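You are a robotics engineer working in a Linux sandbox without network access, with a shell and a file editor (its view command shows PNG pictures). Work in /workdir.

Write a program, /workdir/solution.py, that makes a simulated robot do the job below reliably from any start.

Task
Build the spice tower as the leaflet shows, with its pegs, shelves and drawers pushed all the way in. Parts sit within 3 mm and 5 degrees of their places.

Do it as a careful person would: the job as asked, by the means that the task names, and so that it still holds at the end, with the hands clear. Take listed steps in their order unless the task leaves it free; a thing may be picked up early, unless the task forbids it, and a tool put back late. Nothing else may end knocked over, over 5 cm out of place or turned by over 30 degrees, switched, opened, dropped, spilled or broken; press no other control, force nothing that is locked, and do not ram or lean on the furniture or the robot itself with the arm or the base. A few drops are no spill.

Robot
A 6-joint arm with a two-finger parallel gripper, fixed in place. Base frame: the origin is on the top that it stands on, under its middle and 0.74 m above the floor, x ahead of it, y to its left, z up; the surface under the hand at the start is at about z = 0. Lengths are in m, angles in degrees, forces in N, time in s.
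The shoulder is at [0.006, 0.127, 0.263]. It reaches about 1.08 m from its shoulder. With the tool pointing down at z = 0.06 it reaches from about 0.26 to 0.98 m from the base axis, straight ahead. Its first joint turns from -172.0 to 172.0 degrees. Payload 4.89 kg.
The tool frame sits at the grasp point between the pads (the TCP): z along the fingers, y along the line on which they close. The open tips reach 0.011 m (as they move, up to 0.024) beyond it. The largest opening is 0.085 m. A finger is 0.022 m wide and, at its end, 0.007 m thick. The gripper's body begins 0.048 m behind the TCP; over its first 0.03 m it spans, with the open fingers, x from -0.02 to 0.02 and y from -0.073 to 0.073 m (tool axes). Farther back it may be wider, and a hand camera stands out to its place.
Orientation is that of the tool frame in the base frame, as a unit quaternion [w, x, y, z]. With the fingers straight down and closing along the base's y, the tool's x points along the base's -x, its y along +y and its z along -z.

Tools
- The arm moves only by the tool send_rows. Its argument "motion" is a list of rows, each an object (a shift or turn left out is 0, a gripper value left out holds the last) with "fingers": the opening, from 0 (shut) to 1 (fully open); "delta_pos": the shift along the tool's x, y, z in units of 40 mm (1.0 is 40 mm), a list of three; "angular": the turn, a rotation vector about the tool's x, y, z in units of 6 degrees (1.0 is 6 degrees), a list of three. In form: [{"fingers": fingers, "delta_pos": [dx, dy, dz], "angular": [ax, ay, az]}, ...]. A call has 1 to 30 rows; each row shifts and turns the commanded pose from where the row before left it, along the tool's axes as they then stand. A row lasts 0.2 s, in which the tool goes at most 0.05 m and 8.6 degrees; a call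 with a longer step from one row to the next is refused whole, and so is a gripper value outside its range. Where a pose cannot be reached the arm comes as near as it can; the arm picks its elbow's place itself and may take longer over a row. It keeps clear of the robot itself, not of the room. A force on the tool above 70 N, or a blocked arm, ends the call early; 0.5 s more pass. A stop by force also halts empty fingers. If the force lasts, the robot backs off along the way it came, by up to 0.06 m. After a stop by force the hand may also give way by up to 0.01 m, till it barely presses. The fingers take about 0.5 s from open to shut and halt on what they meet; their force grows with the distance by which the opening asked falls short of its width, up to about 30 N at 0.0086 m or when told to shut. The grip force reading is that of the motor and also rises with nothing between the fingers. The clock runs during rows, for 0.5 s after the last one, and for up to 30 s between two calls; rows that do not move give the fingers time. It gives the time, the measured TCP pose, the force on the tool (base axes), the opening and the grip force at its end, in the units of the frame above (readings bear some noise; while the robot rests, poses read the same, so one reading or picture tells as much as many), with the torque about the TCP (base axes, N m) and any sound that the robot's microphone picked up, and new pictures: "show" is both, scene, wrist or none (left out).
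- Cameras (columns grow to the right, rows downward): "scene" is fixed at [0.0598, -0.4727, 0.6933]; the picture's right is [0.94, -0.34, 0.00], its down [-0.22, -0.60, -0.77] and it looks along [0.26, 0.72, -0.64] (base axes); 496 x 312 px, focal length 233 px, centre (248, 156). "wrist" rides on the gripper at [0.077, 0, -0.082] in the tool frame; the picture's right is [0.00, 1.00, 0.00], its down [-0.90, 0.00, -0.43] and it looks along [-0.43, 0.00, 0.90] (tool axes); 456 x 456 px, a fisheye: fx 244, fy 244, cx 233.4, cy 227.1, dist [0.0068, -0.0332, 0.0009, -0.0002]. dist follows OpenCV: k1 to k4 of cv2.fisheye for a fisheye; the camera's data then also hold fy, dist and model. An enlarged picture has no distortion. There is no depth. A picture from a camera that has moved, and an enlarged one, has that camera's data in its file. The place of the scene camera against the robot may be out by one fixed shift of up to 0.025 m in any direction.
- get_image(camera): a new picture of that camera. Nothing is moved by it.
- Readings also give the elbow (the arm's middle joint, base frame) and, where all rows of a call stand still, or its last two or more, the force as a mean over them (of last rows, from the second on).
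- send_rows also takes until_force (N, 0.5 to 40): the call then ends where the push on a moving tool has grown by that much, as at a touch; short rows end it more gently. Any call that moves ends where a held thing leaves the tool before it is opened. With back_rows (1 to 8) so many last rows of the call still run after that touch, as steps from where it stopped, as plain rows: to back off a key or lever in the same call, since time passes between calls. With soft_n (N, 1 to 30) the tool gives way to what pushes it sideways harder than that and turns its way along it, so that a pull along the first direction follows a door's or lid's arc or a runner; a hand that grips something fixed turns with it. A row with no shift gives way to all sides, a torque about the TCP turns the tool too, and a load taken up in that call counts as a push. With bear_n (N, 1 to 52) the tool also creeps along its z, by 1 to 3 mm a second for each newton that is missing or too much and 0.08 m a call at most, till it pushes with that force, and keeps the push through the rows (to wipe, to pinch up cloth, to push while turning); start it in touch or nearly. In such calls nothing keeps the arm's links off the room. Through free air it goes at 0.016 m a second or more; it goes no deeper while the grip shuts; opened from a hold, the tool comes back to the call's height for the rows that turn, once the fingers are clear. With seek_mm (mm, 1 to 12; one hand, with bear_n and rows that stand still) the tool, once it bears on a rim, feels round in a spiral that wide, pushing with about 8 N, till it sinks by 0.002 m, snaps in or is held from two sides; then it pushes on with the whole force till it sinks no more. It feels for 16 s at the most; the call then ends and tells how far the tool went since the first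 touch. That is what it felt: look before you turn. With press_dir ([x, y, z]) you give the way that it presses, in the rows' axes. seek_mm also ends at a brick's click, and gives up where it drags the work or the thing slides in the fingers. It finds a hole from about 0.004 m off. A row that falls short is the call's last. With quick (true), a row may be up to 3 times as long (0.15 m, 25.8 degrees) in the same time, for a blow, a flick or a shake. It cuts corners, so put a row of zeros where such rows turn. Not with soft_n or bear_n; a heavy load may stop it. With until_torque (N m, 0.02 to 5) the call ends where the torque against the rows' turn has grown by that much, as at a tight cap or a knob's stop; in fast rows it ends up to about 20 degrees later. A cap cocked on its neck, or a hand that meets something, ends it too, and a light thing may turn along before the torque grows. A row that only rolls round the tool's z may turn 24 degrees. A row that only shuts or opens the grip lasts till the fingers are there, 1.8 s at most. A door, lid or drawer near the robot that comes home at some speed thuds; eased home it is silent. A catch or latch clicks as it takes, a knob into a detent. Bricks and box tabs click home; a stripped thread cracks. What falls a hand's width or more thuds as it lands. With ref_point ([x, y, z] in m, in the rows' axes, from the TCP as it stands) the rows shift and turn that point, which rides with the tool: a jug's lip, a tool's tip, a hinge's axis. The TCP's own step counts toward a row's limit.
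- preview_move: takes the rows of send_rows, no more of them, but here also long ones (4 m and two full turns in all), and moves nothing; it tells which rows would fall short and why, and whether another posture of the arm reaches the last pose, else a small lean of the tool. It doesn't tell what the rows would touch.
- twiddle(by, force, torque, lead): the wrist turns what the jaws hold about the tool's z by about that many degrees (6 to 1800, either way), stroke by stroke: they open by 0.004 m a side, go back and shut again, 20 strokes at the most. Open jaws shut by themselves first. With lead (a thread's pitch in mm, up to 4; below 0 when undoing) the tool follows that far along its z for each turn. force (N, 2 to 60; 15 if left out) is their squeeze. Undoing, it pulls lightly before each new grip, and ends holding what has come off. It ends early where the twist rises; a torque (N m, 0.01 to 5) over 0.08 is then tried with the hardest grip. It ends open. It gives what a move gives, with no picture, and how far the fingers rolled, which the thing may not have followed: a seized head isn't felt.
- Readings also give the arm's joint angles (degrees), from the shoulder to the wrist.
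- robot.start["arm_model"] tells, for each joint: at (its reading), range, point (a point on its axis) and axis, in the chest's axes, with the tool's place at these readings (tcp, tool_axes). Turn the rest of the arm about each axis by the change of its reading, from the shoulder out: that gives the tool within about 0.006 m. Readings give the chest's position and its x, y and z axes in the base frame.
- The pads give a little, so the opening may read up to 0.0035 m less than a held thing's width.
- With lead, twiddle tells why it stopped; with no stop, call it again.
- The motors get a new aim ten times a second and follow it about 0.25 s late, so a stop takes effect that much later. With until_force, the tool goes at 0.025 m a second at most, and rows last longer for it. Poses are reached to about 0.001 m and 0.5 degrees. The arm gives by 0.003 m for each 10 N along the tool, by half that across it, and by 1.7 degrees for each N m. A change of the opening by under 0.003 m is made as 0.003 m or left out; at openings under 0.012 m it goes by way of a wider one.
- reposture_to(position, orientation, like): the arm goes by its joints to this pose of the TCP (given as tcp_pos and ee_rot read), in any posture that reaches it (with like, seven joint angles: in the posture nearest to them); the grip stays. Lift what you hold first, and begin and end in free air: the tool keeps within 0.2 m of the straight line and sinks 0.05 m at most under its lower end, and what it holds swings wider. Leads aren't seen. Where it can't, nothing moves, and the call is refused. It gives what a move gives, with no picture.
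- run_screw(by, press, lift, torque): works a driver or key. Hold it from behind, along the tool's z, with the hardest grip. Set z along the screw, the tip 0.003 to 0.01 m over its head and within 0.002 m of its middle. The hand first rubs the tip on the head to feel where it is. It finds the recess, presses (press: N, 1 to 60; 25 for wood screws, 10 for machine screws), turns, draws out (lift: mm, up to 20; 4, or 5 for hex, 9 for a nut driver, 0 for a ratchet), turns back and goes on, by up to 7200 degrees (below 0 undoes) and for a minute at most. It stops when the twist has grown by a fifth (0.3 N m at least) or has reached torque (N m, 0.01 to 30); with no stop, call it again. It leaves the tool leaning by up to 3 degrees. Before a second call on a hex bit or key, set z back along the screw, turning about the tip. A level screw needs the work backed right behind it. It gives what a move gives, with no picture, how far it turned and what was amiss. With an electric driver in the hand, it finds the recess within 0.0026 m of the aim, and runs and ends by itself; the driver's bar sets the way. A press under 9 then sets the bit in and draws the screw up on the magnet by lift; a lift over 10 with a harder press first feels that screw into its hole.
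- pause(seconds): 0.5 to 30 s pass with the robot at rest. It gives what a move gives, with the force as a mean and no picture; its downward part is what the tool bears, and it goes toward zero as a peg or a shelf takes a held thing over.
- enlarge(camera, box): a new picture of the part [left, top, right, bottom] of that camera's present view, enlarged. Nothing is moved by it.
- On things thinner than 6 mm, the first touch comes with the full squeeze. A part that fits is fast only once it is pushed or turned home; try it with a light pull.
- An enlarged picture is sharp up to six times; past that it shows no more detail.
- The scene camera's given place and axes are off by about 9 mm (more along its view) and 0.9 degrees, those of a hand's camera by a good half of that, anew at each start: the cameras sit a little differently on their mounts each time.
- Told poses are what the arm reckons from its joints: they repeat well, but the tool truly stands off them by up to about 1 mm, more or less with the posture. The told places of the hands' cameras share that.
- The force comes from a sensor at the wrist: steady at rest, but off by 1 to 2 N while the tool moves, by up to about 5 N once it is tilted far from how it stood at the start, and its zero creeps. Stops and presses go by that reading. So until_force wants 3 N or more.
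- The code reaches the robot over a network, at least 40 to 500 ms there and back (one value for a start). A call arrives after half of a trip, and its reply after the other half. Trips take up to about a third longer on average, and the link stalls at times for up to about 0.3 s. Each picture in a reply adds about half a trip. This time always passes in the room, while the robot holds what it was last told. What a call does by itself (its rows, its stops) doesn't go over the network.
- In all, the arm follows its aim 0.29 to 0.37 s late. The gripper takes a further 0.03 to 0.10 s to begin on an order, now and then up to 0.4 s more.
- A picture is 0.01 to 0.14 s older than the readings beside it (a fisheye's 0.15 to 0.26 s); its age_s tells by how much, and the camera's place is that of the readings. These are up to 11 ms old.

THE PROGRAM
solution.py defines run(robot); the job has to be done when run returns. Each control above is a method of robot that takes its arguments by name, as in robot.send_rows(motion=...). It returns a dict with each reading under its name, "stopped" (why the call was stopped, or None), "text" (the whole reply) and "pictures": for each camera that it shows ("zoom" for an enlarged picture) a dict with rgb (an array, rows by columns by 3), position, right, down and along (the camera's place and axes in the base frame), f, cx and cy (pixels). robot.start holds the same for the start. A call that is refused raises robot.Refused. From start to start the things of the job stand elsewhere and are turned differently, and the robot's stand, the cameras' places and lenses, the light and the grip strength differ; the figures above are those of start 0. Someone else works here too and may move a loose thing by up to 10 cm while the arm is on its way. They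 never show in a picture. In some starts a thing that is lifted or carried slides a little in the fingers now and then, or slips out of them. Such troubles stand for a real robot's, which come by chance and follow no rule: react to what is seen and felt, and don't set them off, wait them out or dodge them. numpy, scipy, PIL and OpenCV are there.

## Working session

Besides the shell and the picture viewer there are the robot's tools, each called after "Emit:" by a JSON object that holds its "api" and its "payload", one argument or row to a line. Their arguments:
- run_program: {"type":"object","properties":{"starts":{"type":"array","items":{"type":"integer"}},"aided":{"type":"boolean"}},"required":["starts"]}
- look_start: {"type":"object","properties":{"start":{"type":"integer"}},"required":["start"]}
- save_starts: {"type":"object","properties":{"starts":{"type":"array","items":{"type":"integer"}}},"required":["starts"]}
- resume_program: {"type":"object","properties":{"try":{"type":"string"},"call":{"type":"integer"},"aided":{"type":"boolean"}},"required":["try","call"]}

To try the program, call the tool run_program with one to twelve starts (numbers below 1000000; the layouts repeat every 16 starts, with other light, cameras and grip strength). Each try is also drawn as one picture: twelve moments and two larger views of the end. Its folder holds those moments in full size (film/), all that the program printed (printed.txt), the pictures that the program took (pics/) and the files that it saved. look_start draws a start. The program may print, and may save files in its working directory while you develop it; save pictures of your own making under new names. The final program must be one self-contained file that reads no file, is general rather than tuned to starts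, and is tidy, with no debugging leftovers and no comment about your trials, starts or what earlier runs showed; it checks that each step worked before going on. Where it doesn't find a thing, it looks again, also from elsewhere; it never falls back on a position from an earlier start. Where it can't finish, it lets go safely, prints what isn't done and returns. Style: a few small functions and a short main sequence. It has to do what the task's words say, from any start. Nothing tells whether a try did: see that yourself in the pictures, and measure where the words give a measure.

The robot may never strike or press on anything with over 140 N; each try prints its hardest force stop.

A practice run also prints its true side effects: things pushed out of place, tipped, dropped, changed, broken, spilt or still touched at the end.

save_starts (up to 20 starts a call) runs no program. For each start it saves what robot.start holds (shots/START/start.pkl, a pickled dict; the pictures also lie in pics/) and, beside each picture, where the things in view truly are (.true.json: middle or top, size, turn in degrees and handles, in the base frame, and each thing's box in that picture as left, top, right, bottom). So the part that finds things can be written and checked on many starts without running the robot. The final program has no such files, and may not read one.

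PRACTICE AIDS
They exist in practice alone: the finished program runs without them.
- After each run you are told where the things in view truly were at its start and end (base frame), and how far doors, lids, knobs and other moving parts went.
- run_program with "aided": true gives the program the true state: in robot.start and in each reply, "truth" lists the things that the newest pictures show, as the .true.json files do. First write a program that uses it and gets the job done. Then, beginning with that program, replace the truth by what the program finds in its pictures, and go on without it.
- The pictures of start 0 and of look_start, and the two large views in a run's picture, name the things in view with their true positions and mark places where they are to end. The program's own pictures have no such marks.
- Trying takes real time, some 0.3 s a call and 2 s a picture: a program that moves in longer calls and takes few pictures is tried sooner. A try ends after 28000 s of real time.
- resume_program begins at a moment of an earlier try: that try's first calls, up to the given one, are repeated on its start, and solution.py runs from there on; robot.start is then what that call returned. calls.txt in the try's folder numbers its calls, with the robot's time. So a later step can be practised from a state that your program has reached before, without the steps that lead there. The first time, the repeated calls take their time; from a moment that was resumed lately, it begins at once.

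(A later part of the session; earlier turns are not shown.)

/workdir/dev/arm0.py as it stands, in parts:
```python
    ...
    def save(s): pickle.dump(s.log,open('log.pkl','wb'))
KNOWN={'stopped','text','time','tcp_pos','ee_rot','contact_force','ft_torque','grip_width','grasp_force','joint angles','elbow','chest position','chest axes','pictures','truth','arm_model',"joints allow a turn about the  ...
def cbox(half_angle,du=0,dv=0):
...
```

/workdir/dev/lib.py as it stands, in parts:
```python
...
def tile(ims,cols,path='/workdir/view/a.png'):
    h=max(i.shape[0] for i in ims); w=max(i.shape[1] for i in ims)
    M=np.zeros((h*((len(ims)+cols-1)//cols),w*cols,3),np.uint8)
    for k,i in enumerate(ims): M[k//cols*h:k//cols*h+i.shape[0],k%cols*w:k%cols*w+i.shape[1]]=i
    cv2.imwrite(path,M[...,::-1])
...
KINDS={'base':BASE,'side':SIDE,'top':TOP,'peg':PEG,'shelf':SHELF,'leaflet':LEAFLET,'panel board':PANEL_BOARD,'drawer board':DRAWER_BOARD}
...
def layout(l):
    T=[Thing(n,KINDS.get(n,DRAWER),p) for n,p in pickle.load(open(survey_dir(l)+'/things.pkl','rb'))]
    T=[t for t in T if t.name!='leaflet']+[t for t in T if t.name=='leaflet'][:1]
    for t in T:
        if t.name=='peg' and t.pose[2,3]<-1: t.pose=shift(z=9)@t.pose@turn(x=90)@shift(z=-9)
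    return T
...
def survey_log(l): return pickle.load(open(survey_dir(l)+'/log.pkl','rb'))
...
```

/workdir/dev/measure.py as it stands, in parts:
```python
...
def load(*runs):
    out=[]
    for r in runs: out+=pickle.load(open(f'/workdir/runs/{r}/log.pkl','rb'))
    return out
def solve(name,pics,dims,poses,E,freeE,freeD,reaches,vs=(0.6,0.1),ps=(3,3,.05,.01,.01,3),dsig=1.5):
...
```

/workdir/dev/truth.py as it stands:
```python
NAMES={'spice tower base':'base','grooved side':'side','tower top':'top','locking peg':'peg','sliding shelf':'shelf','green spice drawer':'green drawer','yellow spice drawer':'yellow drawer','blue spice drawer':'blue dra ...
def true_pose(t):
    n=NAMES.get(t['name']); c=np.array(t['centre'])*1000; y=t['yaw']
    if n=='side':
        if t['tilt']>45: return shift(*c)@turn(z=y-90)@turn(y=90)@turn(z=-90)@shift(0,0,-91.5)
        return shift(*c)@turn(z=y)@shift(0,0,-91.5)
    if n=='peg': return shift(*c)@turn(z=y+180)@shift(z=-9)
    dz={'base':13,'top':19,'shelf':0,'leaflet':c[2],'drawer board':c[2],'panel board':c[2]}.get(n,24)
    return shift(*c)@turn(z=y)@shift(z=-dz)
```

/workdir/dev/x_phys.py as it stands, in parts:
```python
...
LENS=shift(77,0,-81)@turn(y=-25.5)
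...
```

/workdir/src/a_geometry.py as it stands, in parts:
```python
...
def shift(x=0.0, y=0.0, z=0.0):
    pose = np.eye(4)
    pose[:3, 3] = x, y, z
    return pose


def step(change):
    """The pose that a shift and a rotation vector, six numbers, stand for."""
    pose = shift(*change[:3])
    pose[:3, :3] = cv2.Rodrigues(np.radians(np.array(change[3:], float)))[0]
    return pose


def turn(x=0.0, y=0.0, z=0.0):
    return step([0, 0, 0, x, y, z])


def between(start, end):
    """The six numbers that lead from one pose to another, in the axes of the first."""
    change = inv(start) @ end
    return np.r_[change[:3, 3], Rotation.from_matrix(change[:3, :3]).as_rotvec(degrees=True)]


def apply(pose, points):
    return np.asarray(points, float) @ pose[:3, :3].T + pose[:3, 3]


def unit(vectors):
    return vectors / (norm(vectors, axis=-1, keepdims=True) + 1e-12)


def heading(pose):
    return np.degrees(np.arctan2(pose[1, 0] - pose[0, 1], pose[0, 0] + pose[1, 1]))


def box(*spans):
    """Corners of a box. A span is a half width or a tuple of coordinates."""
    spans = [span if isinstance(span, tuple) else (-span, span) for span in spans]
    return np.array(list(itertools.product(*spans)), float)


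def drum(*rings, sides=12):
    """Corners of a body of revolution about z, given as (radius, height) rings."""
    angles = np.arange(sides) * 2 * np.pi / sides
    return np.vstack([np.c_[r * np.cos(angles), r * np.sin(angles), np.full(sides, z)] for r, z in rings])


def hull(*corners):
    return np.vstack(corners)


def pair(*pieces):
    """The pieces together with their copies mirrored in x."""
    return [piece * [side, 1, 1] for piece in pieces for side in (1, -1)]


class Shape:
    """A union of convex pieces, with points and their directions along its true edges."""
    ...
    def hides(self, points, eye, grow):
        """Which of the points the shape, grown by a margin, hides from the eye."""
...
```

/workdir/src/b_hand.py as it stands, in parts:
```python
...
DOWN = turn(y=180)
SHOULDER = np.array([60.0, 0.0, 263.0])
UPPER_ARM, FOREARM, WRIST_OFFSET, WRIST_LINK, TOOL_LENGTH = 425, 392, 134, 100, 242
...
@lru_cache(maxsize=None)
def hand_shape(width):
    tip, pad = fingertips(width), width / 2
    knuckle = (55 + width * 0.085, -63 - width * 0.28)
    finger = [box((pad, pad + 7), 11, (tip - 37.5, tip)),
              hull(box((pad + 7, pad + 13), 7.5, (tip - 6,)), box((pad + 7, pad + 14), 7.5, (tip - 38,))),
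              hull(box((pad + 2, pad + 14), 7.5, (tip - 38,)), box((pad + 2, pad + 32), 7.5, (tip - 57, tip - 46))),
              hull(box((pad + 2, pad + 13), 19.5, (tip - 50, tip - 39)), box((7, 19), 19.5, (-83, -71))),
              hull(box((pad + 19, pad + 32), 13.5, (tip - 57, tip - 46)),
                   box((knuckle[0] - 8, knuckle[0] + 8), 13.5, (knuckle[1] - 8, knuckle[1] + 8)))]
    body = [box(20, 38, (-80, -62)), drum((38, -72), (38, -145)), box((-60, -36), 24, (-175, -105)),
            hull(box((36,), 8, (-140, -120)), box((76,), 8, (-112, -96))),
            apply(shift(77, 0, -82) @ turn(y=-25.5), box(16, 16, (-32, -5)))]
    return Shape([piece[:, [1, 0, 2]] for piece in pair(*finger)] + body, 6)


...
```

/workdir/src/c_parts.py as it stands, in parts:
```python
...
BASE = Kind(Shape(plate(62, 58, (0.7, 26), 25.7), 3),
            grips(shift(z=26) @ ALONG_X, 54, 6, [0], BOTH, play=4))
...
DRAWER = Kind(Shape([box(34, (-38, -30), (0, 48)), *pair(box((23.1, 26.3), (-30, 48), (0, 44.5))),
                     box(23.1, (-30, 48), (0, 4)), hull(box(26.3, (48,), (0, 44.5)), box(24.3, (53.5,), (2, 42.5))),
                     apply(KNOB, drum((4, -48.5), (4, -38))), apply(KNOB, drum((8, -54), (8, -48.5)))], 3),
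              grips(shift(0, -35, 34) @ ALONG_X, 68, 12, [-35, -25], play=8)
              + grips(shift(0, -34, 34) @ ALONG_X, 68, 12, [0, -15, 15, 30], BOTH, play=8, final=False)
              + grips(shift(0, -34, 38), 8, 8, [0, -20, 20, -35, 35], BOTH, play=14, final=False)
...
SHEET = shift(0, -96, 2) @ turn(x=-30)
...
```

View /workdir/view/a.png

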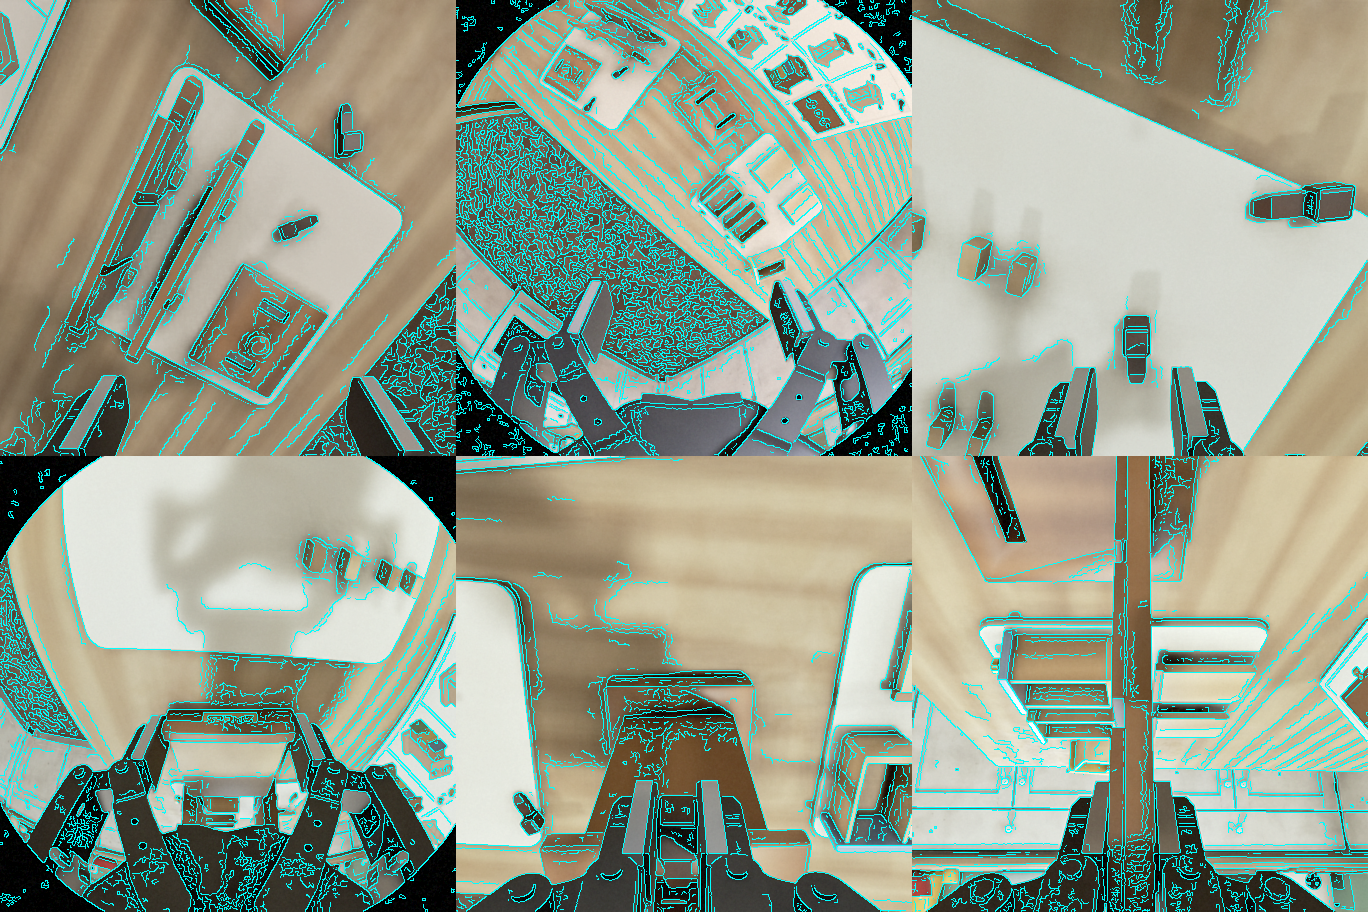

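```bash
cd /workdir; cat > src/e_vision.py <<'E'
# ---------------------------------------------------------------- seeing

BINS = 12    # edge directions that are told apart
RANDOM = np.random.default_rng(0)


def edge_strengths(tones):
    """For each direction of the normal, how sharp a straight edge runs through each pixel (0 to 1)."""
    gx, gy = (cv2.Sobel(tones, -1, *order, scale=1 / 8) for order in ((1, 0), (0, 1)))
    v, u = np.mgrid[-4:5, -4:5]
    maps = []
    for angle in np.arange(BINS) * np.pi / BINS:
        c, s = float(np.cos(angle)), float(np.sin(angle))
        line = np.exp(-2 * (u * c + v * s) ** 2 - (v * c - u * s) ** 2 / 10)
        slope = cv2.filter2D(gx * c + gy * s, -1, line / line.sum())
        slope = np.sqrt(cv2.transform(slope * slope, np.ones((1, 3))))
        maps.append((slope - cv2.GaussianBlur(slope, (0, 0), 3)).clip(0))
    maps = np.array(maps)
    maps = (maps - 0.6 * np.roll(maps, BINS // 2, 0) - 0.3 * maps.max(0)).clip(0)
    return maps / (maps + 0.012)


def votes(strengths, slack):
    """How much more of an edge there is within the slack of each pixel than all around."""
    disc = cv2.getStructuringElement(cv2.MORPH_ELLIPSE, (2 * slack + 1,) * 2)
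    spread = (cv2.blur(cv2.dilate(strength, disc), (slack | 1,) * 2) for strength in strengths)
    return np.array([image - cv2.blur(image, (8 * slack + 9,) * 2) for image in spread])


def direction_bins(ways):
    return np.round(np.arctan2(ways[..., 0], -ways[..., 1]) * BINS / np.pi).astype(int) % BINS


def sample(image, pixels):
    pixels = (pixels - 0.5).astype(np.float32)
    return cv2.remap(image, pixels[..., 0], pixels[..., 1], cv2.INTER_LINEAR, borderMode=cv2.BORDER_REPLICATE)


class Picture:
    """A picture of the wrist camera, with the pose and opening of the hand that took it."""

    def __init__(self, data, tool, width, mount):
        self.focal, self.centre, self.dist = data['f'], np.array([data['cx'], data['cy']]), data.get('dist')
        self.told = shift(*np.multiply(data['position'], 1000))
        self.told[:3, :3] = Rotation.from_matrix(np.c_[data['right'], data['down'], data['along']]).as_matrix()
        self.pose = self.told @ mount
        self.hand = (hand_shape(round(width), False), tool)
        self.tones = cv2.GaussianBlur(np.log(data['rgb'].astype(np.float32) + 30), (0, 0), 0.7)
        self.strengths = lru_cache(None)(lambda: edge_strengths(self.tones))
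        self.votes = lru_cache(None)(lambda slack: votes(self.strengths(), slack))

    @property
    def eye(self):
        return self.pose[:3, 3]

    def pixels(self, points):
        local = apply(inv(self.pose), points)
        if self.dist is None:
            return self.centre + self.focal * local[..., :2] / local[..., 2:].clip(1)
        angle = np.arctan2(norm(local[..., :2], axis=-1, keepdims=True), local[..., 2:]).clip(max=1.5)
        return self.centre + self.focal * unit(local[..., :2]) * angle * np.polyval([*self.dist[::-1], 1], angle ** 2)

    def shows(self, points, others=()):
        """Which points are in the frame and not behind the hand or the other (shape, pose) pairs."""
        pixels = self.pixels(points)
        seen = ((pixels > 4) & (pixels < np.subtract(self.tones.shape[1::-1], 4))).all(1)
        if self.dist is not None:
            seen &= norm(pixels - self.centre, axis=1) < self.focal
        for shape, pose in (self.hand, *others):
            seen[seen] = ~shape.hides(apply(inv(pose), points[seen]), apply(inv(pose), self.eye), 0.5)
        return seen

    def from_above(self, corner, cells, cell, height):
        """The picture laid on to a level plane, as a grid of square cells."""
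        v, u = np.mgrid[:cells, :cells]
        points = np.dstack([corner[0] + u * cell, corner[1] + v * cell, np.full(u.shape, height)])
        blur = 0.4 * cell * self.focal / norm(points[cells // 2, cells // 2] - self.eye)
        return sample(cv2.GaussianBlur(self.tones, (0, 0), blur), self.pixels(points))


class Outline:
    """The edges of a shape that a picture should show, and how they move with its pose."""

    def __init__(self, shape, pose, picture, others):
        seen = picture.shows(apply(pose, shape.points), others)
        seen[seen] = ~shape.hides(shape.points[seen], apply(inv(pose), picture.eye), -0.1)
        points = shape.points[seen]
        self.picture, self.pixels = picture, picture.pixels(apply(pose, points))
        self.rates = np.stack([(picture.pixels(apply(pose @ step(change), points)) - self.pixels) * 100
                               for change in np.eye(6) / 100], axis=-1)
        ways = np.einsum('nij,nj->ni', self.rates[..., :3], shape.ways[seen])
        self.scale = picture.focal / norm(apply(pose, shape.middle) - picture.eye)
        self.weights = (norm(ways, axis=1) / self.scale).clip(max=1)
        self.normals, self.bins = unit(ways)[:, ::-1] * [-1, 1], direction_bins(ways)
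        self.across = np.einsum('ni,nij->nj', self.normals, self.rates)

    def support(self, changes, slack, most=250):
        """How well the picture bears out the edges after each of the pose changes (about 0 to 0.8)."""
        some = slice(None, None, 1 + len(self.pixels) // most)
        maps = self.picture.votes(slack)
        u, v = (self.pixels[some, :, None] + self.rates[some] @ np.transpose(changes)).transpose(1, 0, 2)
        found = maps[self.bins[some, None], v.clip(0, maps.shape[1] - 1).astype(int), u.clip(0, maps.shape[2] - 1).astype(int)]
        return self.weights[some] @ found / (self.weights[some].sum() + 3)

    def offsets(self, reach):
        """How far from each edge point the picture has an edge, and how trusty that is."""
        steps = np.arange(-reach - 2, reach + 3)
        line = self.pixels[:, None] + steps[:, None] * self.normals[:, None]
        along = self.normals[:, None, ::-1] * [1, -1]
        profile = np.mean([sample(self.picture.tones, line + side * along) for side in (-2, 0, 2)], axis=0)
        slope = norm(profile[:, 2:] - profile[:, :-2], axis=-1) / 2
        before, here, after = slope[:, :-2], slope[:, 1:-1], slope[:, 2:]
        merit = (here >= np.maximum(before, after)) * here / (here + 0.08) * np.exp(-(steps[2:-2] / reach) ** 2)
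        best = np.arange(len(merit)), merit.argmax(1)
        fine = (before - after)[best] / (2 * (before - 2 * here + after)[best].clip(max=-1e-6))
        return steps[2:-2][best[1]] + fine.clip(-0.5, 0.5), (merit[best] > 0) * here[best] ** 2 / (here[best] ** 2 + 0.04 ** 2)


def doubt_about(frame, *sigmas):
    """The covariance of a pose that is unsure by the six sigmas along and about a frame's axes."""
    ways = np.kron(np.eye(2), frame[:3, :3])
    ways[:3, 3:] = np.radians(np.cross(frame[:3, 3], frame[:3, :3].T).T)
    return ways @ np.diag(np.square(sigmas)) @ ways.T


@dataclass
class Match:
    pose: np.ndarray
    doubt: np.ndarray    # the covariance of a change of the pose, in its own axes
    support: float = 0
    seen: float = 0      # the share of all its edges that was in view


def best_guess(outline, start, doubt):
    """The likeliest change of pose, by trying many at random around the best ones so far."""
    pool, spread, weight = np.array([start]), doubt, inv(doubt)
    for _ in range(4):
        scatter = np.sqrt(np.einsum('ni,ij,nj->n', outline.across, spread, outline.across).mean())
        changes = np.vstack([pool, pool[RANDOM.integers(len(pool), size=1500)]
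                             + RANDOM.multivariate_normal(np.zeros(6), spread, 1500, method='eigh')])
        merits = outline.support(changes - start, 2 ** int(np.log2(scatter / 2.5).clip(0, 3)))
        pool = changes[np.argsort(0.004 * ((changes @ weight) * changes).sum(1) - merits)[:40]]
        spread = spread * 0.2
    return pool[0]


def fit(shape, guess, doubt, picture, others=()):
    """Fits the shape's edges to the picture, starting from a guess with that covariance."""
    change, known = np.zeros(6), inv(doubt)
    for reach in (0, 4, 3, 2):
        outline = Outline(shape, guess @ step(change), picture, others)
        if len(outline.pixels) < 12:
            return Match(guess, doubt)
        if not reach:
            change = best_guess(outline, change, doubt)
            continue
        (offsets, trust), move = outline.offsets(reach), np.zeros(6)
        noise = 1 + outline.scale
        for _ in range(4):
            weights = trust * outline.weights / (1 + (3 * (offsets - outline.across @ move) / reach) ** 2) / noise ** 2
            known = inv(doubt) + outline.across.T * weights @ outline.across
            move = np.linalg.solve(known, outline.across.T @ (weights * offsets) - inv(doubt) @ change)
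        change = change + move
    support = outline.support([move], 1 + (outline.scale > 2.5), most=2000)[0]
    return Match(guess @ step(change), inv(known), support, len(outline.pixels) / len(shape.points))


def scan(shape, lie, picture, centre, reach, count):
    """Poses near the centre at which the shape, lying so, best explains the edges seen from above."""
    cell = min(shape.radius / 22, 2.5 if shape.radius < 150 else 6)
    cells, rim = int(2 * reach / cell), int(shape.radius / cell) + 2
    lie = shift(*-apply(lie, shape.middle)[:2]) @ lie
    up = lie[2, :3]
    level = (abs(shape.ways @ up) < 0.3) & ~shape.hides(shape.points + 0.5 * up, 1e5 * up, 0.1)
    some = np.flatnonzero(level)[::1 + level.sum() // 120]
    heights = np.round(apply(lie, shape.points[some])[:, 2] / 4) * 4
    corner = np.array(centre[:2]) - reach
    maps = {height: (100 * votes(edge_strengths(picture.from_above(corner - rim * cell, cells + 2 * rim, cell, height)), 1))
            .astype(np.int16) for height in np.unique(heights)}
    yaws, totals = np.arange(0, 360, 5), np.zeros((72, cells, cells), np.int16)
    for yaw, total in zip(yaws, totals):
        pose = turn(z=yaw) @ lie
        spots = np.round(apply(pose, shape.points[some])[:, :2] / cell).astype(int) + rim
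        for (u, v), way, height in zip(spots, direction_bins(shape.ways[some] @ pose[:3, :3].T), heights):
            total += maps[height][way, v:v + cells, u:u + cells]
    for _ in range(count):
        k, v, u = np.unravel_index(totals.argmax(), totals.shape)
        yield shift(*corner + cell * np.array([u, v])) @ turn(z=yaws[k]) @ lie, totals[k, v, u] / 100 / len(some)
        totals[np.arange(k - 5, k + 6) % 72, max(v - 5, 0):v + 6, max(u - 5, 0):u + 6] = 0
E
python3 - <<'E'
import re
p='/workdir/src/b_hand.py'; s=open(p).read()
s=s.replace("def hand_shape(width):","def hand_shape(width, with_camera=True):")
s=s.replace("""    body = [box(20, 38, (-80, -62)), drum((38, -72), (38, -145)), box((-60, -36), 24, (-175, -105)),
            hull(box((36,), 8, (-140, -120)), box((76,), 8, (-112, -96))),
            apply(shift(77, 0, -82) @ turn(y=-25.5), box(16, 16, (-32, -5)))]
    return Shape([piece[:, [1, 0, 2]] for piece in pair(*finger)] + body, 6)""","""    body = [box(20, 38, (-80, -62)), drum((38, -72), (38, -145)), box((-60, -36), 24, (-175, -105))]
    camera = [hull(box((36,), 8, (-140, -120)), box((76,), 8, (-112, -96))), apply(LENS, box(16, 16, (-32, -5)))]
    return Shape([piece[:, [1, 0, 2]] for piece in pair(*finger)] + body + camera * with_camera, 6)""")
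s=s.replace("SHOULDER =","LENS = shift(77, 0, -82) @ turn(y=-25.5)\nSHOULDER =",1)
open(p,'w').write(s)
E
cat >> dev/lib.py <<'E'
def pic_of(e,mount=np.eye(4)):
    p=Picture(e['pic'],e['T'],e['w'],mount); p.rgb=e['pic']['rgb']; return p
def overlay(p,items,others=(),sc=1.0,colour=(0,255,255)):
    im=cv2.resize(p.rgb,None,fx=sc,fy=sc,interpolation=cv2.INTER_CUBIC); im=(255*(im/255)**0.7).astype(np.uint8)
    for k,(shape,pose) in enumerate(items):
        for q in Outline(shape,pose,p,[*others,*items[:k],*items[k+1:]]).pixels*sc:
            if sc>1.2: cv2.circle(im,tuple(q.astype(int)),1,colour,-1)
            else: im[int(q[1]),int(q[0])]=colour
    return im
def perr(shape,a,b,sym=()):
    "middle error in world, rotation error deg (min over symmetries)"
    d=apply(a,shape.middle)-apply(b,shape.middle)
    r=min((between(b@S,a)[3:] for S in (np.eye(4),*sym)),key=norm)
    return np.r_[d,r]
E
cat > dev/v5.py <<'E'
exec(open('/workdir/dev/lib.py').read())
# base + boards in the high views
for l in range(16):
    L=survey_log(l); T=layout(l); g={t.name:t for t in T}
    P=[pic_of(e) for e in L[:3]]; out=[]; t0=time.time()
    for name in ('base','panel board','leaflet'):
        shape=g[name].kind.shape; c=[]
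        for p in P:
            centre=p.eye+p.pose[:3,2]*p.eye[2]/-p.pose[2,2]*0.5
            c+=[(s,q) for q,s in scan(shape,shift(),p,centre,600,6)]
        c.sort(key=lambda x:-x[0])
        tr=[g[n].pose for n in (('panel board','drawer board') if 'board' in name else (name,))]
        out.append(name[:5]+' '+' '.join(f"{s:.2f}{'*' if min(norm((apply(q,shape.middle)-apply(x,shape.middle))[:2]) for x in tr)<30 else ''}" for s,q in c[:7:1]))
    print(l,*out,round(time.time()-t0),sep=' | ')
E
python3 dev/v5.py
```

```text
0 | base 0.48* 0.48* 0.44* 0.42* 0.42* 0.41* 0.31 | panel 0.38* 0.35* 0.34* 0.34* 0.32 0.32 0.31* | leafl 0.49 0.48 0.47 0.47 0.46 0.46 0.45 | 2
1 | base 0.44* 0.43* 0.40* 0.38* 0.33 0.33 0.32 | panel 0.41* 0.38* 0.37 0.36* 0.34 0.33* 0.32* | leafl 0.60 0.59 0.58 0.57 0.57 0.55 0.50 | 2
2 | base 0.43* 0.42* 0.40* 0.37* 0.29 0.28 0.28 | panel 0.31* 0.30 0.30 0.29 0.28* 0.28 0.28* | leafl 0.57 0.57 0.57 0.56 0.56 0.54 0.52 | 2
3 | base 0.49* 0.47* 0.37* 0.34* 0.31 0.29 0.27 | panel 0.38* 0.37* 0.33* 0.32* 0.31* 0.31* 0.30 | leafl 0.59 0.58 0.58 0.58 0.57 0.57 0.54 | 2
4 | base 0.47* 0.47* 0.35* 0.34* 0.33 0.33 0.28 | panel 0.38* 0.35* 0.34* 0.32* 0.32* 0.32* 0.30* | leafl 0.61 0.61 0.61 0.61 0.60 0.59 0.57 | 2
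5 | base 0.43* 0.43* 0.38* 0.38* 0.34 0.34* 0.33 | panel 0.39 0.37 0.34* 0.34 0.34 0.34 0.33* | leafl 0.60 0.57 0.57 0.56 0.56 0.54 0.54 | 3
6 | base 0.41* 0.41* 0.41* 0.41* 0.28 0.28 0.27 | panel 0.41* 0.36* 0.35* 0.33* 0.33* 0.31* 0.31* | leafl 0.57 0.57 0.57 0.57 0.56 0.56 0.56 | 3
7 | base 0.42* 0.42* 0.38* 0.37* 0.28 0.28 0.28 | panel 0.34 0.31 0.31* 0.31 0.31* 0.30* 0.29* | leafl 0.58 0.57 0.57 0.57 0.57 0.56 0.56 | 3
8 | base 0.42* 0.42* 0.37* 0.36* 0.31 0.31 0.29 | panel 0.36* 0.35* 0.34* 0.33* 0.31* 0.31* 0.31* | leafl 0.61 0.60 0.60 0.60 0.60 0.60 0.59 | 2
9 | base 0.35 0.34 0.34 0.33 0.33* 0.33* 0.32 | panel 0.40 0.39 0.38* 0.36 0.36 0.36 0.35 | leafl 0.64 0.61 0.61 0.61 0.60 0.60 0.59 | 2
10 | base 0.40* 0.39* 0.39* 0.38* 0.35 0.35 0.35 | panel 0.37 0.36* 0.36* 0.34* 0.34* 0.33 0.33* | leafl 0.66 0.63 0.62 0.61 0.61 0.60 0.52 | 2
11 | base 0.42* 0.41* 0.39* 0.36* 0.32 0.32 0.31 | panel 0.37 0.37 0.36* 0.35 0.32 0.32 0.31* | leafl 0.60 0.60 0.59 0.56 0.56 0.56 0.55 | 2
12 | base 0.37* 0.36* 0.34* 0.33* 0.27 0.27 0.26 | panel 0.34* 0.34* 0.34 0.33 0.32* 0.30* 0.30 | leafl 0.63 0.62 0.62 0.58 0.58 0.57 0.57 | 2
13 | base 0.45* 0.44* 0.38* 0.38* 0.29 0.29* 0.29* | panel 0.36 0.35* 0.34* 0.33* 0.32* 0.32* 0.31 | leafl 0.57 0.57 0.52 0.51 0.50 0.50 0.50 | 2
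14 | base 0.43* 0.42* 0.38* 0.38* 0.31 0.31 0.29 | panel 0.38* 0.37* 0.36* 0.34* 0.33 0.33* 0.33* | leafl 0.60 0.60 0.60 0.59 0.59 0.57 0.57 | 2
15 | base 0.49* 0.48* 0.35* 0.34* 0.32 0.32 0.28 | panel 0.35* 0.34* 0.33* 0.33* 0.32 0.32* 0.32* | leafl 0.60 0.59 0.59 0.59 0.59 0.59 0.56 | 2
```

```bash
cd /workdir; cat > dev/v3.py <<'E'
exec(open('/workdir/dev/lib.py').read())
rows={}
grid=lambda xs,ys,zs:np.array([(x,y,z) for x in xs for y in ys for z in zs],float)
ls=np.linspace
for l in range(16):
    L=survey_log(l); T=layout(l); g={t.name:t for t in T}
    P=[pic_of(e) for e in L]; per={}
    def col(key,t,pts):
        for p in P:
            w=apply(t.pose,pts); ok=p.shows(w,[(o.kind.shape,o.pose) for o in T if o is not t and 'board' not in o.name])&~t.kind.shape.hides(pts,apply(inv(t.pose),p.eye),-.1)
            if ok.any() and p.focal/norm(w[0]-p.eye)>(.3 if key in('white','table','sheet') else .9): 
                v=sample(p.tones,p.pixels(w[ok])[None])[0]; per.setdefault(key,[]).append(np.c_[v.mean(1),v[:,0]-v[:,1],v[:,1]-v[:,2]])
    for b in ('panel board','drawer board'):
        col('white',g[b],grid(ls(-105,105,12),(-105,0,105),[8])); col('table',g[b],grid(ls(-100,100,18),(-150,145,160),[0]))
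    col('base',g['base'],grid((-50,-15,0,15,50),ls(-45,45,8),[26])); col('slot',g['base'],grid((-33,33),ls(-18,18,8),[26])); col('top',g['top'],grid(ls(-45,45,8),(-40,-30,30,40),[9]))
    col('shelf',g['shelf'],grid(ls(-20,20,8),ls(-25,35,8),[4])); col('sheet',g['leaflet'],apply(SHEET,grid(ls(-190,190,20),[0],ls(20,280,10))))
    if l<10: col('peg',g['peg'],grid((-12,-9),[0],[17.5]))
    for k,v in per.items(): rows.setdefault(k,[]).append(np.vstack(v))
for k,v in rows.items():
    m=np.array([np.median(x,0) for x in v]); a=np.vstack(v)
    print(k,'median per start: min',m.min(0),'max',m.max(0),' all 10%',np.percentile(a,10,0),'90%',np.percentile(a,90,0))
E
python3 dev/v3.py; cat > dev/v6.py <<'E'
exec(open('/workdir/dev/lib.py').read())
ims=[]
for l,k in ((5,2),(9,2),(0,0),(9,1)):
    p=pic_of(survey_log(l)[k]); ims.append(p.rgb[:330])
for l,k in ((5,2),(9,2),(0,0),(9,1)):
    p=pic_of(survey_log(l)[k]); t=p.tones[:330]
    ims.append(np.dstack([(t[...,0]-t[...,1])*700,(t[...,1]-t[...,2])*700,(t.mean(2)-4)*160]).clip(0,255).astype(np.uint8))
tile([cv2.resize(i,None,fx=.75,fy=.75) for i in ims],4)
E
python3 dev/v6.py
```

```text
white median per start: min [5.19 0.   0.03] max [5.43 0.09 0.11]  all 10% [4.79 0.   0.04] 90% [5.48 0.1  0.14]
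table median per start: min [4.92 0.1  0.19] max [5.19 0.2  0.26]  all 10% [4.8  0.1  0.19] 90% [5.23 0.2  0.26]
base median per start: min [4.59 0.25 0.23] max [4.93 0.34 0.3 ]  all 10% [4.45 0.21 0.18] 90% [4.96 0.34 0.32]
slot median per start: min [3.5  0.1  0.04] max [4.45 0.32 0.23]  all 10% [3.46 0.05 0.02] 90% [4.77 0.34 0.27]
top median per start: min [4.61 0.25 0.24] max [4.98 0.34 0.32]  all 10% [4.51 0.23 0.19] 90% [4.94 0.34 0.32]
shelf median per start: min [5.02 0.1  0.2 ] max [5.36 0.21 0.27]  all 10% [4.95 0.09 0.19] 90% [5.29 0.2  0.28]
sheet median per start: min [5.1  0.01 0.04] max [5.36 0.1  0.1 ]  all 10% [4.4  0.   0.03] 90% [5.48 0.28 0.27]
peg median per start: min [4.11 0.03 0.03] max [4.88 0.15 0.17]  all 10% [4.09 0.03 0.05] 90% [5.09 0.16 0.14]
```

View /workdir/view/a.png

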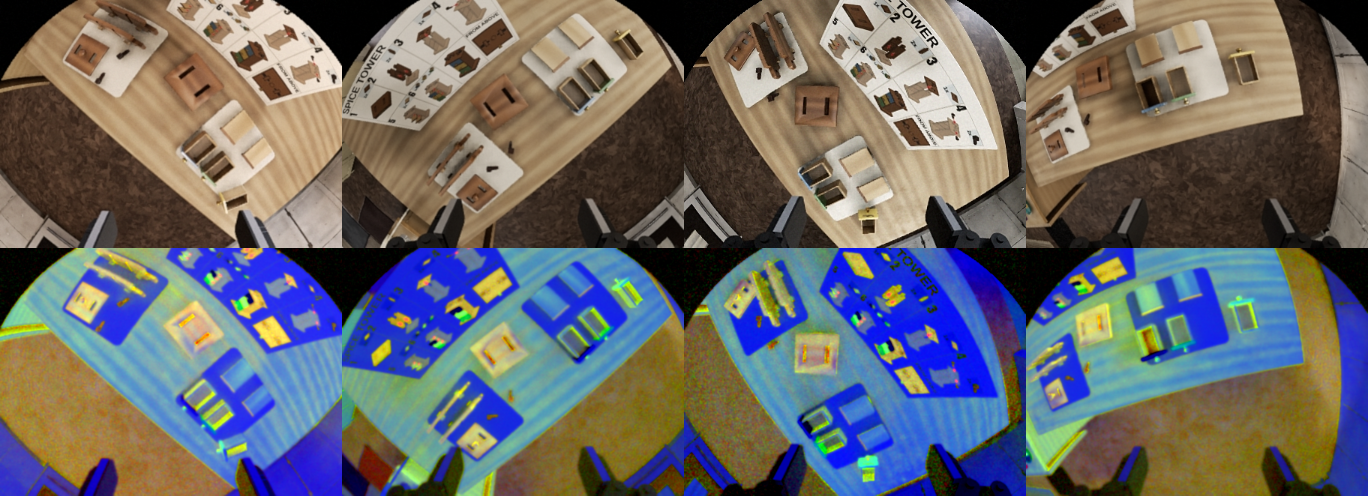

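```bash
cd /workdir; cat > dev/v7.py <<'E'
exec(open('/workdir/dev/lib.py').read())
from scipy.optimize import least_squares
def calibrate(pictures, base):
    mount=np.eye(4)
    for rough in (1,0.3):
        views=[]
        for p in pictures:
            p.pose=p.told@mount
            m=fit(BASE.shape,base,doubt_about(inv(base)@p.pose,*np.multiply([5,5,5,.7,.7,.7],rough))+doubt_about(shift(),*np.multiply([5,5,2,.3,.3,3],rough)),p)
            views.append((p,inv(p.pose)@m.pose,np.linalg.cholesky(inv(m.doubt+doubt_about(shift(),.4,.4,.4,.15,.15,.15))).T,m.support))
        def res(x):
            return np.concatenate([w@between(p.told@step(x[:6])@seen,flat@step(x[6:])) for p,seen,w,s in views]+[x/[5,5,5,.6,.6,.6,20,20,1,.1,.1,10]])
        flat=shift(*base[:2,3])@turn(z=heading(base))
        r=least_squares(res,np.zeros(12),loss='soft_l1'); x=r.x
        mount,base=step(x[:6]),flat@step(x[6:])
    return mount,base,[round(v[3],2) for v in views],abs(r.fun[:-12]).max()
M={}
for l in range(16):
    L=survey_log(l); T=layout(l); g={t.name:t for t in T}; t0=time.time()
    P=[pic_of(e) for e in L if e['tag']=='base' or e['tag']=='mid base' and 'dist' not in e['pic']]
    m,b,s,r=calibrate(P,g['base'].pose@step(np.random.randn(6)*[4,4,0,0,0,3])); M[l]=m
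    print(l,between(np.eye(4),m),'err',between(g['base'].pose,b)[[0,1,2,5]],np.array(s),round(r,1),round(time.time()-t0,1))
pickle.dump(M,open('dev/mounts.pkl','wb'))
E
python3 dev/v7.py
```

```text
0 [-5.27  3.11 -5.93 -0.01 -0.22 -0.11] err [-0.24  0.22 -1.92  0.4 ] [0.52 0.41 0.44 0.49 0.34] 1.3 1.4
1 [-4.18 -3.18 13.73  0.01  0.11  0.04] err [-0.22  0.42 -1.1  -0.69] [0.49 0.48 0.39 0.54 0.46] 1.2 1.4
2 [ -2.45   8.62 -10.43   0.2   -0.07  -0.06] err [-0.36  0.62 -0.2  -0.59] [0.44 0.41 0.4  0.55 0.47] 1.6 1.4
3 [ 4.01  0.05 -1.    0.    0.15  0.16] err [-0.12 -0.51 -1.48  0.4 ] [0.47 0.44 0.43 0.49 0.43] 1.0 1.1
4 [-0.88  3.88  8.94 -0.09  0.11  0.06] err [-0.04  0.69 -0.54 -0.02] [0.44 0.39 0.37 0.44 0.36] 1.9 1.2
5 [ 0.6  -4.08 -6.92  0.28 -0.24  0.39] err [-0.09 -0.49 -0.34 -0.26] [0.43 0.47 0.35 0.42 0.39] 2.1 1.5
6 [-7.82 -1.98 -3.95  0.06  0.06 -0.46] err [ 0.1   0.67 -0.59  1.1 ] [0.48 0.46 0.38 0.43 0.4 ] 1.3 1.5
7 [-6.07  0.48 -9.01 -0.29 -0.08 -0.19] err [-0.76 -0.6  -0.83 -0.23] [0.44 0.44 0.38 0.49 0.47] 1.7 1.2
8 [-2.28  1.28 -5.01  0.37  0.07  0.04] err [ 0.38 -0.46 -1.65  0.36] [0.45 0.42 0.34 0.45 0.48] 1.7 1.3
9 [ -4.03   2.16 -12.47  -0.07   0.04   0.29] err [-0.44 -0.03 -1.14 -0.24] [0.4  0.48 0.36 0.39 0.33] 1.9 1.2
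10 [ 3.22  1.28 -4.42 -0.25  0.1   0.17] err [-0.43  0.43 -1.3  -0.01] [0.43 0.46 0.42 0.48 0.38] 1.1 1.5
11 [ 0.67 -2.26 -0.78 -0.63  0.22 -0.01] err [ 1.4  -0.17 -0.7  -0.48] [0.5  0.44 0.4  0.53 0.46] 1.6 1.5
12 [ -2.44  -0.45 -15.29   0.01  -0.28  -0.12] err [-0.27 -0.62 -0.94  0.09] [0.49 0.47 0.36 0.4  0.39] 1.8 1.6
13 [ 1.5   0.52 -0.91 -0.11  0.64 -0.5 ] err [ 0.25  0.5  -0.54  0.48] [0.45 0.44 0.4  0.45 0.4 ] 1.1 1.4
14 [-1.68  0.37  3.1   0.2  -0.12 -0.24] err [-0.47 -0.31 -0.31  0.35] [0.49 0.44 0.42 0.47 0.46] 2.5 1.1
15 [ 1.41 -3.12  0.95 -0.4  -0.2   0.51] err [-0.94 -0.32 -1.09  0.85] [0.41 0.51 0.43 0.45 0.42] 1.1 1.1
```

```bash
cd /workdir; cat >> dev/lib.py <<'E'
from scipy.optimize import least_squares
def mount_from_truth(entries):
    "mount from log entries whose truth lists the base"
    mount=np.eye(4)
    for rough in (1,0.3):
        views=[]
        for e in entries:
            b=[true_pose(t) for t in e['truth'] if NAMES.get(t['name'])=='base']
            if not b: continue
            p=pic_of(e,mount); oth=[(KINDS.get(NAMES[t['name']],DRAWER).shape,true_pose(t)) for t in e['truth'] if NAMES.get(t['name']) in('side','top')]
            m=fit(BASE.shape,b[0],doubt_about(inv(b[0])@p.pose,*np.multiply([4,4,9,.4,.4,.4],rough))+doubt_about(shift(),.5,.5,.3,.1,.1,.5),p,oth)
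            if m.support>.25: views.append((p,inv(p.pose)@m.pose,np.linalg.cholesky(inv(m.doubt+doubt_about(shift(),.5,.5,.4,.15,.15,.4))).T,b[0]))
        x=least_squares(lambda x:np.concatenate([w@between(p.told@step(x)@seen,b) for p,seen,w,b in views]+[x/[4,4,9,.4,.4,.4]]),np.zeros(6),loss='soft_l1').x
        mount=step(x)
    return mount,len(views)
E
cat > dev/v8.py <<'E'
exec(open('/workdir/dev/lib.py').read())
M=pickle.load(open('dev/mounts.pkl','rb'))
for s in (4,14):
    L=pickle.load(open(f'runs/013_start{s}/log.pkl','rb'))
    m,n=mount_from_truth(L[:30]); print(s,between(np.eye(4),m),n); M[f's{s}']=m
pickle.dump(M,open('dev/mounts.pkl','wb'))
L=pickle.load(open(f'runs/013_start4/log.pkl','rb')); g={t.name:t for t in layout(4)}
def ortho(p,pose,z,half=130,sc=1.75):
    v,u=np.mgrid[:int(2*half*sc),:int(2*half*sc)]; w=apply(pose,np.dstack([u/sc-half,half-v/sc,np.full(u.shape,z)]))
    im=sample(p.rgb,p.pixels(w)); im=(255*(im/255)**.8).astype(np.uint8)
    for k in range(-120,121,20):
        for j in range(-120,121,20): cv2.circle(im,(int((k+half)*sc),int((j+half)*sc)),1+(k==0 or j==0),(255,0,0),-1)
    return im
pb,db=g['panel board'].pose,g['drawer board'].pose
P=lambda i:pic_of(L[i],M['s4'])
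tile([ortho(P(35),pb,8),ortho(P(27),pb,8),ortho(P(81),pb,8),ortho(P(63),db,8),ortho(P(78),db,8),ortho(P(93),db,8)],3)
print([(i,apply(inv(b),P(i).eye)) for i,b in ((35,pb),(27,pb),(81,pb),(63,db),(78,db),(93,db))])
E
python3 dev/v8.py
```

```text
4 [ 3.17  3.88 -9.41 -0.19 -0.02  0.1 ] 19
14 [ 0.44 -0.84  0.69 -0.05 -0.33 -0.17] 24
[(35, array([ 158.  , -158.94,  186.56])), (27, array([113.71,  -2.67, 186.17])), (81, array([ 61.74, -75.89, 216.97])), (63, array([  -4.09, -172.91,  197.18])), (78, array([185.66, -55.37, 208.69])), (93, array([ -89.41, -234.22,  147.58]))]
```

View /workdir/view/a.png

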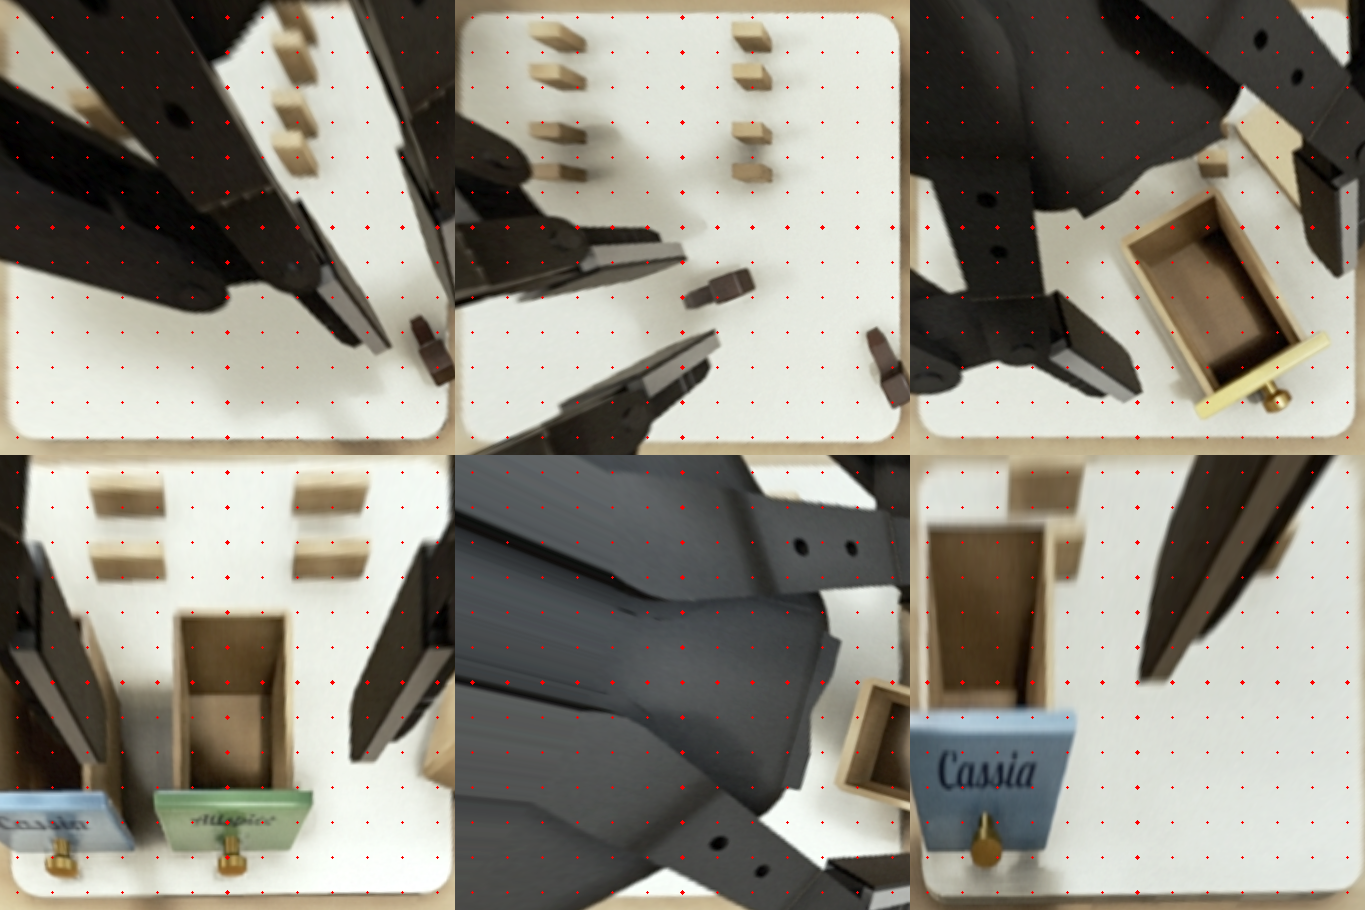

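```bash
cd /workdir; cat > dev/v3.py <<'E'
exec(open('/workdir/dev/lib.py').read())
M=pickle.load(open('dev/mounts.pkl','rb'))
rows={}; ls=lambda *a:tuple(np.linspace(*a))
for l in range(16):
    L=survey_log(l); T=layout(l); g={t.name:t for t in T}
    P=[pic_of(e,M[l]) for e in L]; per={}
    t=np.vstack([p.tones[::4,::4].reshape(-1,3) for p in P[:3]]); wh=t[(t[:,0]-t[:,2]<.25)&(t[:,0]-t[:,2]>-.05)]; white=np.median(wh[wh[:,1]>np.percentile(wh[:,1],80)],0)
    def col(key,t,pts,pose=None):
        pose=t.pose if pose is None else pose
        for p in P:
            w=apply(pose,pts); ok=p.shows(w,[(o.kind.shape,o.pose) for o in T if o is not t and 'board' not in o.name])&~t.kind.shape.hides(pts,apply(inv(pose),p.eye),-.1)
            if ok.any() and p.focal/norm(w[0]-p.eye)>(.3 if key in('white','table','sheet') else .6): 
                v=sample(p.tones,p.pixels(w[ok])[None])[0]-white; per.setdefault(key,[]).append(np.c_[v.mean(1),v[:,0]-v[:,1],v[:,1]-v[:,2]])
    for b in ('panel board','drawer board'):
        col('white',g[b],box(ls(-105,105,12),(-105,0),(8,))); col('table',g[b],box(ls(-100,100,18),(-150,145,160),(0,)))
    col('base',g['base'],box((-50,-15,0,15,50),ls(-45,45,8),(26,))); col('top',g['top'],box(ls(-45,45,8),(-40,-30,30,40),(9,)))
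    col('label',g['base'],box(ls(-18,18,9),(-58,),(8,13,18))); col('back',g['base'],box(ls(-18,18,9),(58,),(8,13,18)))
    col('shelf',g['shelf'],box(ls(-20,20,8),ls(-25,35,8),(4,))); col('lip',g['shelf'],box(ls(-25,25,8),(-42,),(4,)))
    for c in ('blue','green','yellow'):
        d=g[c+' drawer']; 
        if abs(d.pose[2,3]-8)<1 or abs(d.pose[2,3])<1: col(c,d,box(ls(-25,25,8),(-34,),(48,))); col(c+' front',d,box((-27,-18,18,27),(-38,),(8,16,24)))
    col('inside',g['green drawer'],box((-10,10),(-10,10,30),(4,)))
    col('side',g['side'],box((-2,),43,ls(10,150,8)))
    for t in T:
        if t.name=='peg' and abs(t.pose[2,3]-8)<.6: col('peg',t,box((-14,-9),(0,),(17.5,)));col('peg',t,box((4,10),(0,),(9,)))
    for k,v in per.items(): rows.setdefault(k,[]).append(np.vstack(v))
for k,v in rows.items():
    m=np.array([np.median(x,0) for x in v]); a=np.vstack(v)
    print(k,len(v),'med min',m.min(0),'max',m.max(0),' 15%',np.percentile(a,15,0),'85%',np.percentile(a,85,0))
E
python3 dev/v3.py
```

```text
white 16 med min [-0.07 -0.03 -0.01] max [0.06 0.02 0.03]  15% [-0.17 -0.02 -0.01] 85% [0.1  0.02 0.04]
table 16 med min [-0.4   0.07  0.13] max [-0.21  0.13  0.2 ]  15% [-0.5   0.08  0.14] 85% [-0.17  0.14  0.19]
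base 16 med min [-0.73  0.21  0.17] max [-0.47  0.27  0.22]  15% [-0.8   0.17  0.12] 85% [-0.41  0.27  0.24]
top 13 med min [-0.72  0.22  0.18] max [-0.39  0.28  0.25]  15% [-0.73  0.21  0.15] 85% [-0.44  0.27  0.25]
label 12 med min [-1.51  0.17  0.15] max [-0.48  0.23  0.41]  15% [-1.39  0.17  0.21] 85% [-0.77  0.24  0.4 ]
back 16 med min [-1.39  0.16  0.16] max [-0.82  0.35  0.33]  15% [-1.27  0.22  0.22] 85% [-0.87  0.31  0.32]
shelf 16 med min [-0.26  0.06  0.13] max [-0.03  0.12  0.2 ]  15% [-0.31  0.05  0.13] 85% [-0.03  0.12  0.2 ]
lip 16 med min [-0.73  0.16  0.09] max [-0.45  0.23  0.18]  15% [-0.89  0.16  0.09] 85% [-0.42  0.26  0.2 ]
blue 16 med min [-0.25 -0.19 -0.16] max [-0.06 -0.    0.02]  15% [-0.29 -0.18 -0.16] 85% [-0.06 -0.05 -0.04]
green 16 med min [-0.32 -0.18  0.13] max [-0.12 -0.07  0.22]  15% [-0.32 -0.19  0.12] 85% [-0.09 -0.08  0.21]
inside 16 med min [-0.73  0.07  0.07] max [-0.41  0.14  0.18]  15% [-0.74  0.07  0.08] 85% [-0.39  0.13  0.18]
side 16 med min [-0.67  0.18  0.15] max [-0.34  0.26  0.25]  15% [-0.81  0.16  0.14] 85% [-0.33  0.26  0.25]
peg 16 med min [-1.22  0.05 -0.03] max [-0.64  0.2   0.08]  15% [-1.29  0.05 -0.01] 85% [-0.74  0.16  0.06]
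blue front 3 med min [-0.15 -0.02 -0.  ] max [-0.07  0.02  0.03]  15% [-0.23 -0.02 -0.  ] 85% [-0.04  0.03  0.04]
green front 2 med min [-0.18 -0.02  0.01] max [-0.1   0.02  0.09]  15% [-0.26 -0.03  0.01] 85% [-0.05  0.02  0.1 ]
yellow 5 med min [-0.2   0.02  0.16] max [0.07 0.07 0.36]  15% [-0.25  0.02  0.17] 85% [0.04 0.07 0.4 ]
yellow front 5 med min [-0.81  0.08  0.16] max [-0.3   0.14  0.36]  15% [-1.02  0.06  0.15] 85% [-0.24  0.14  0.32]
```

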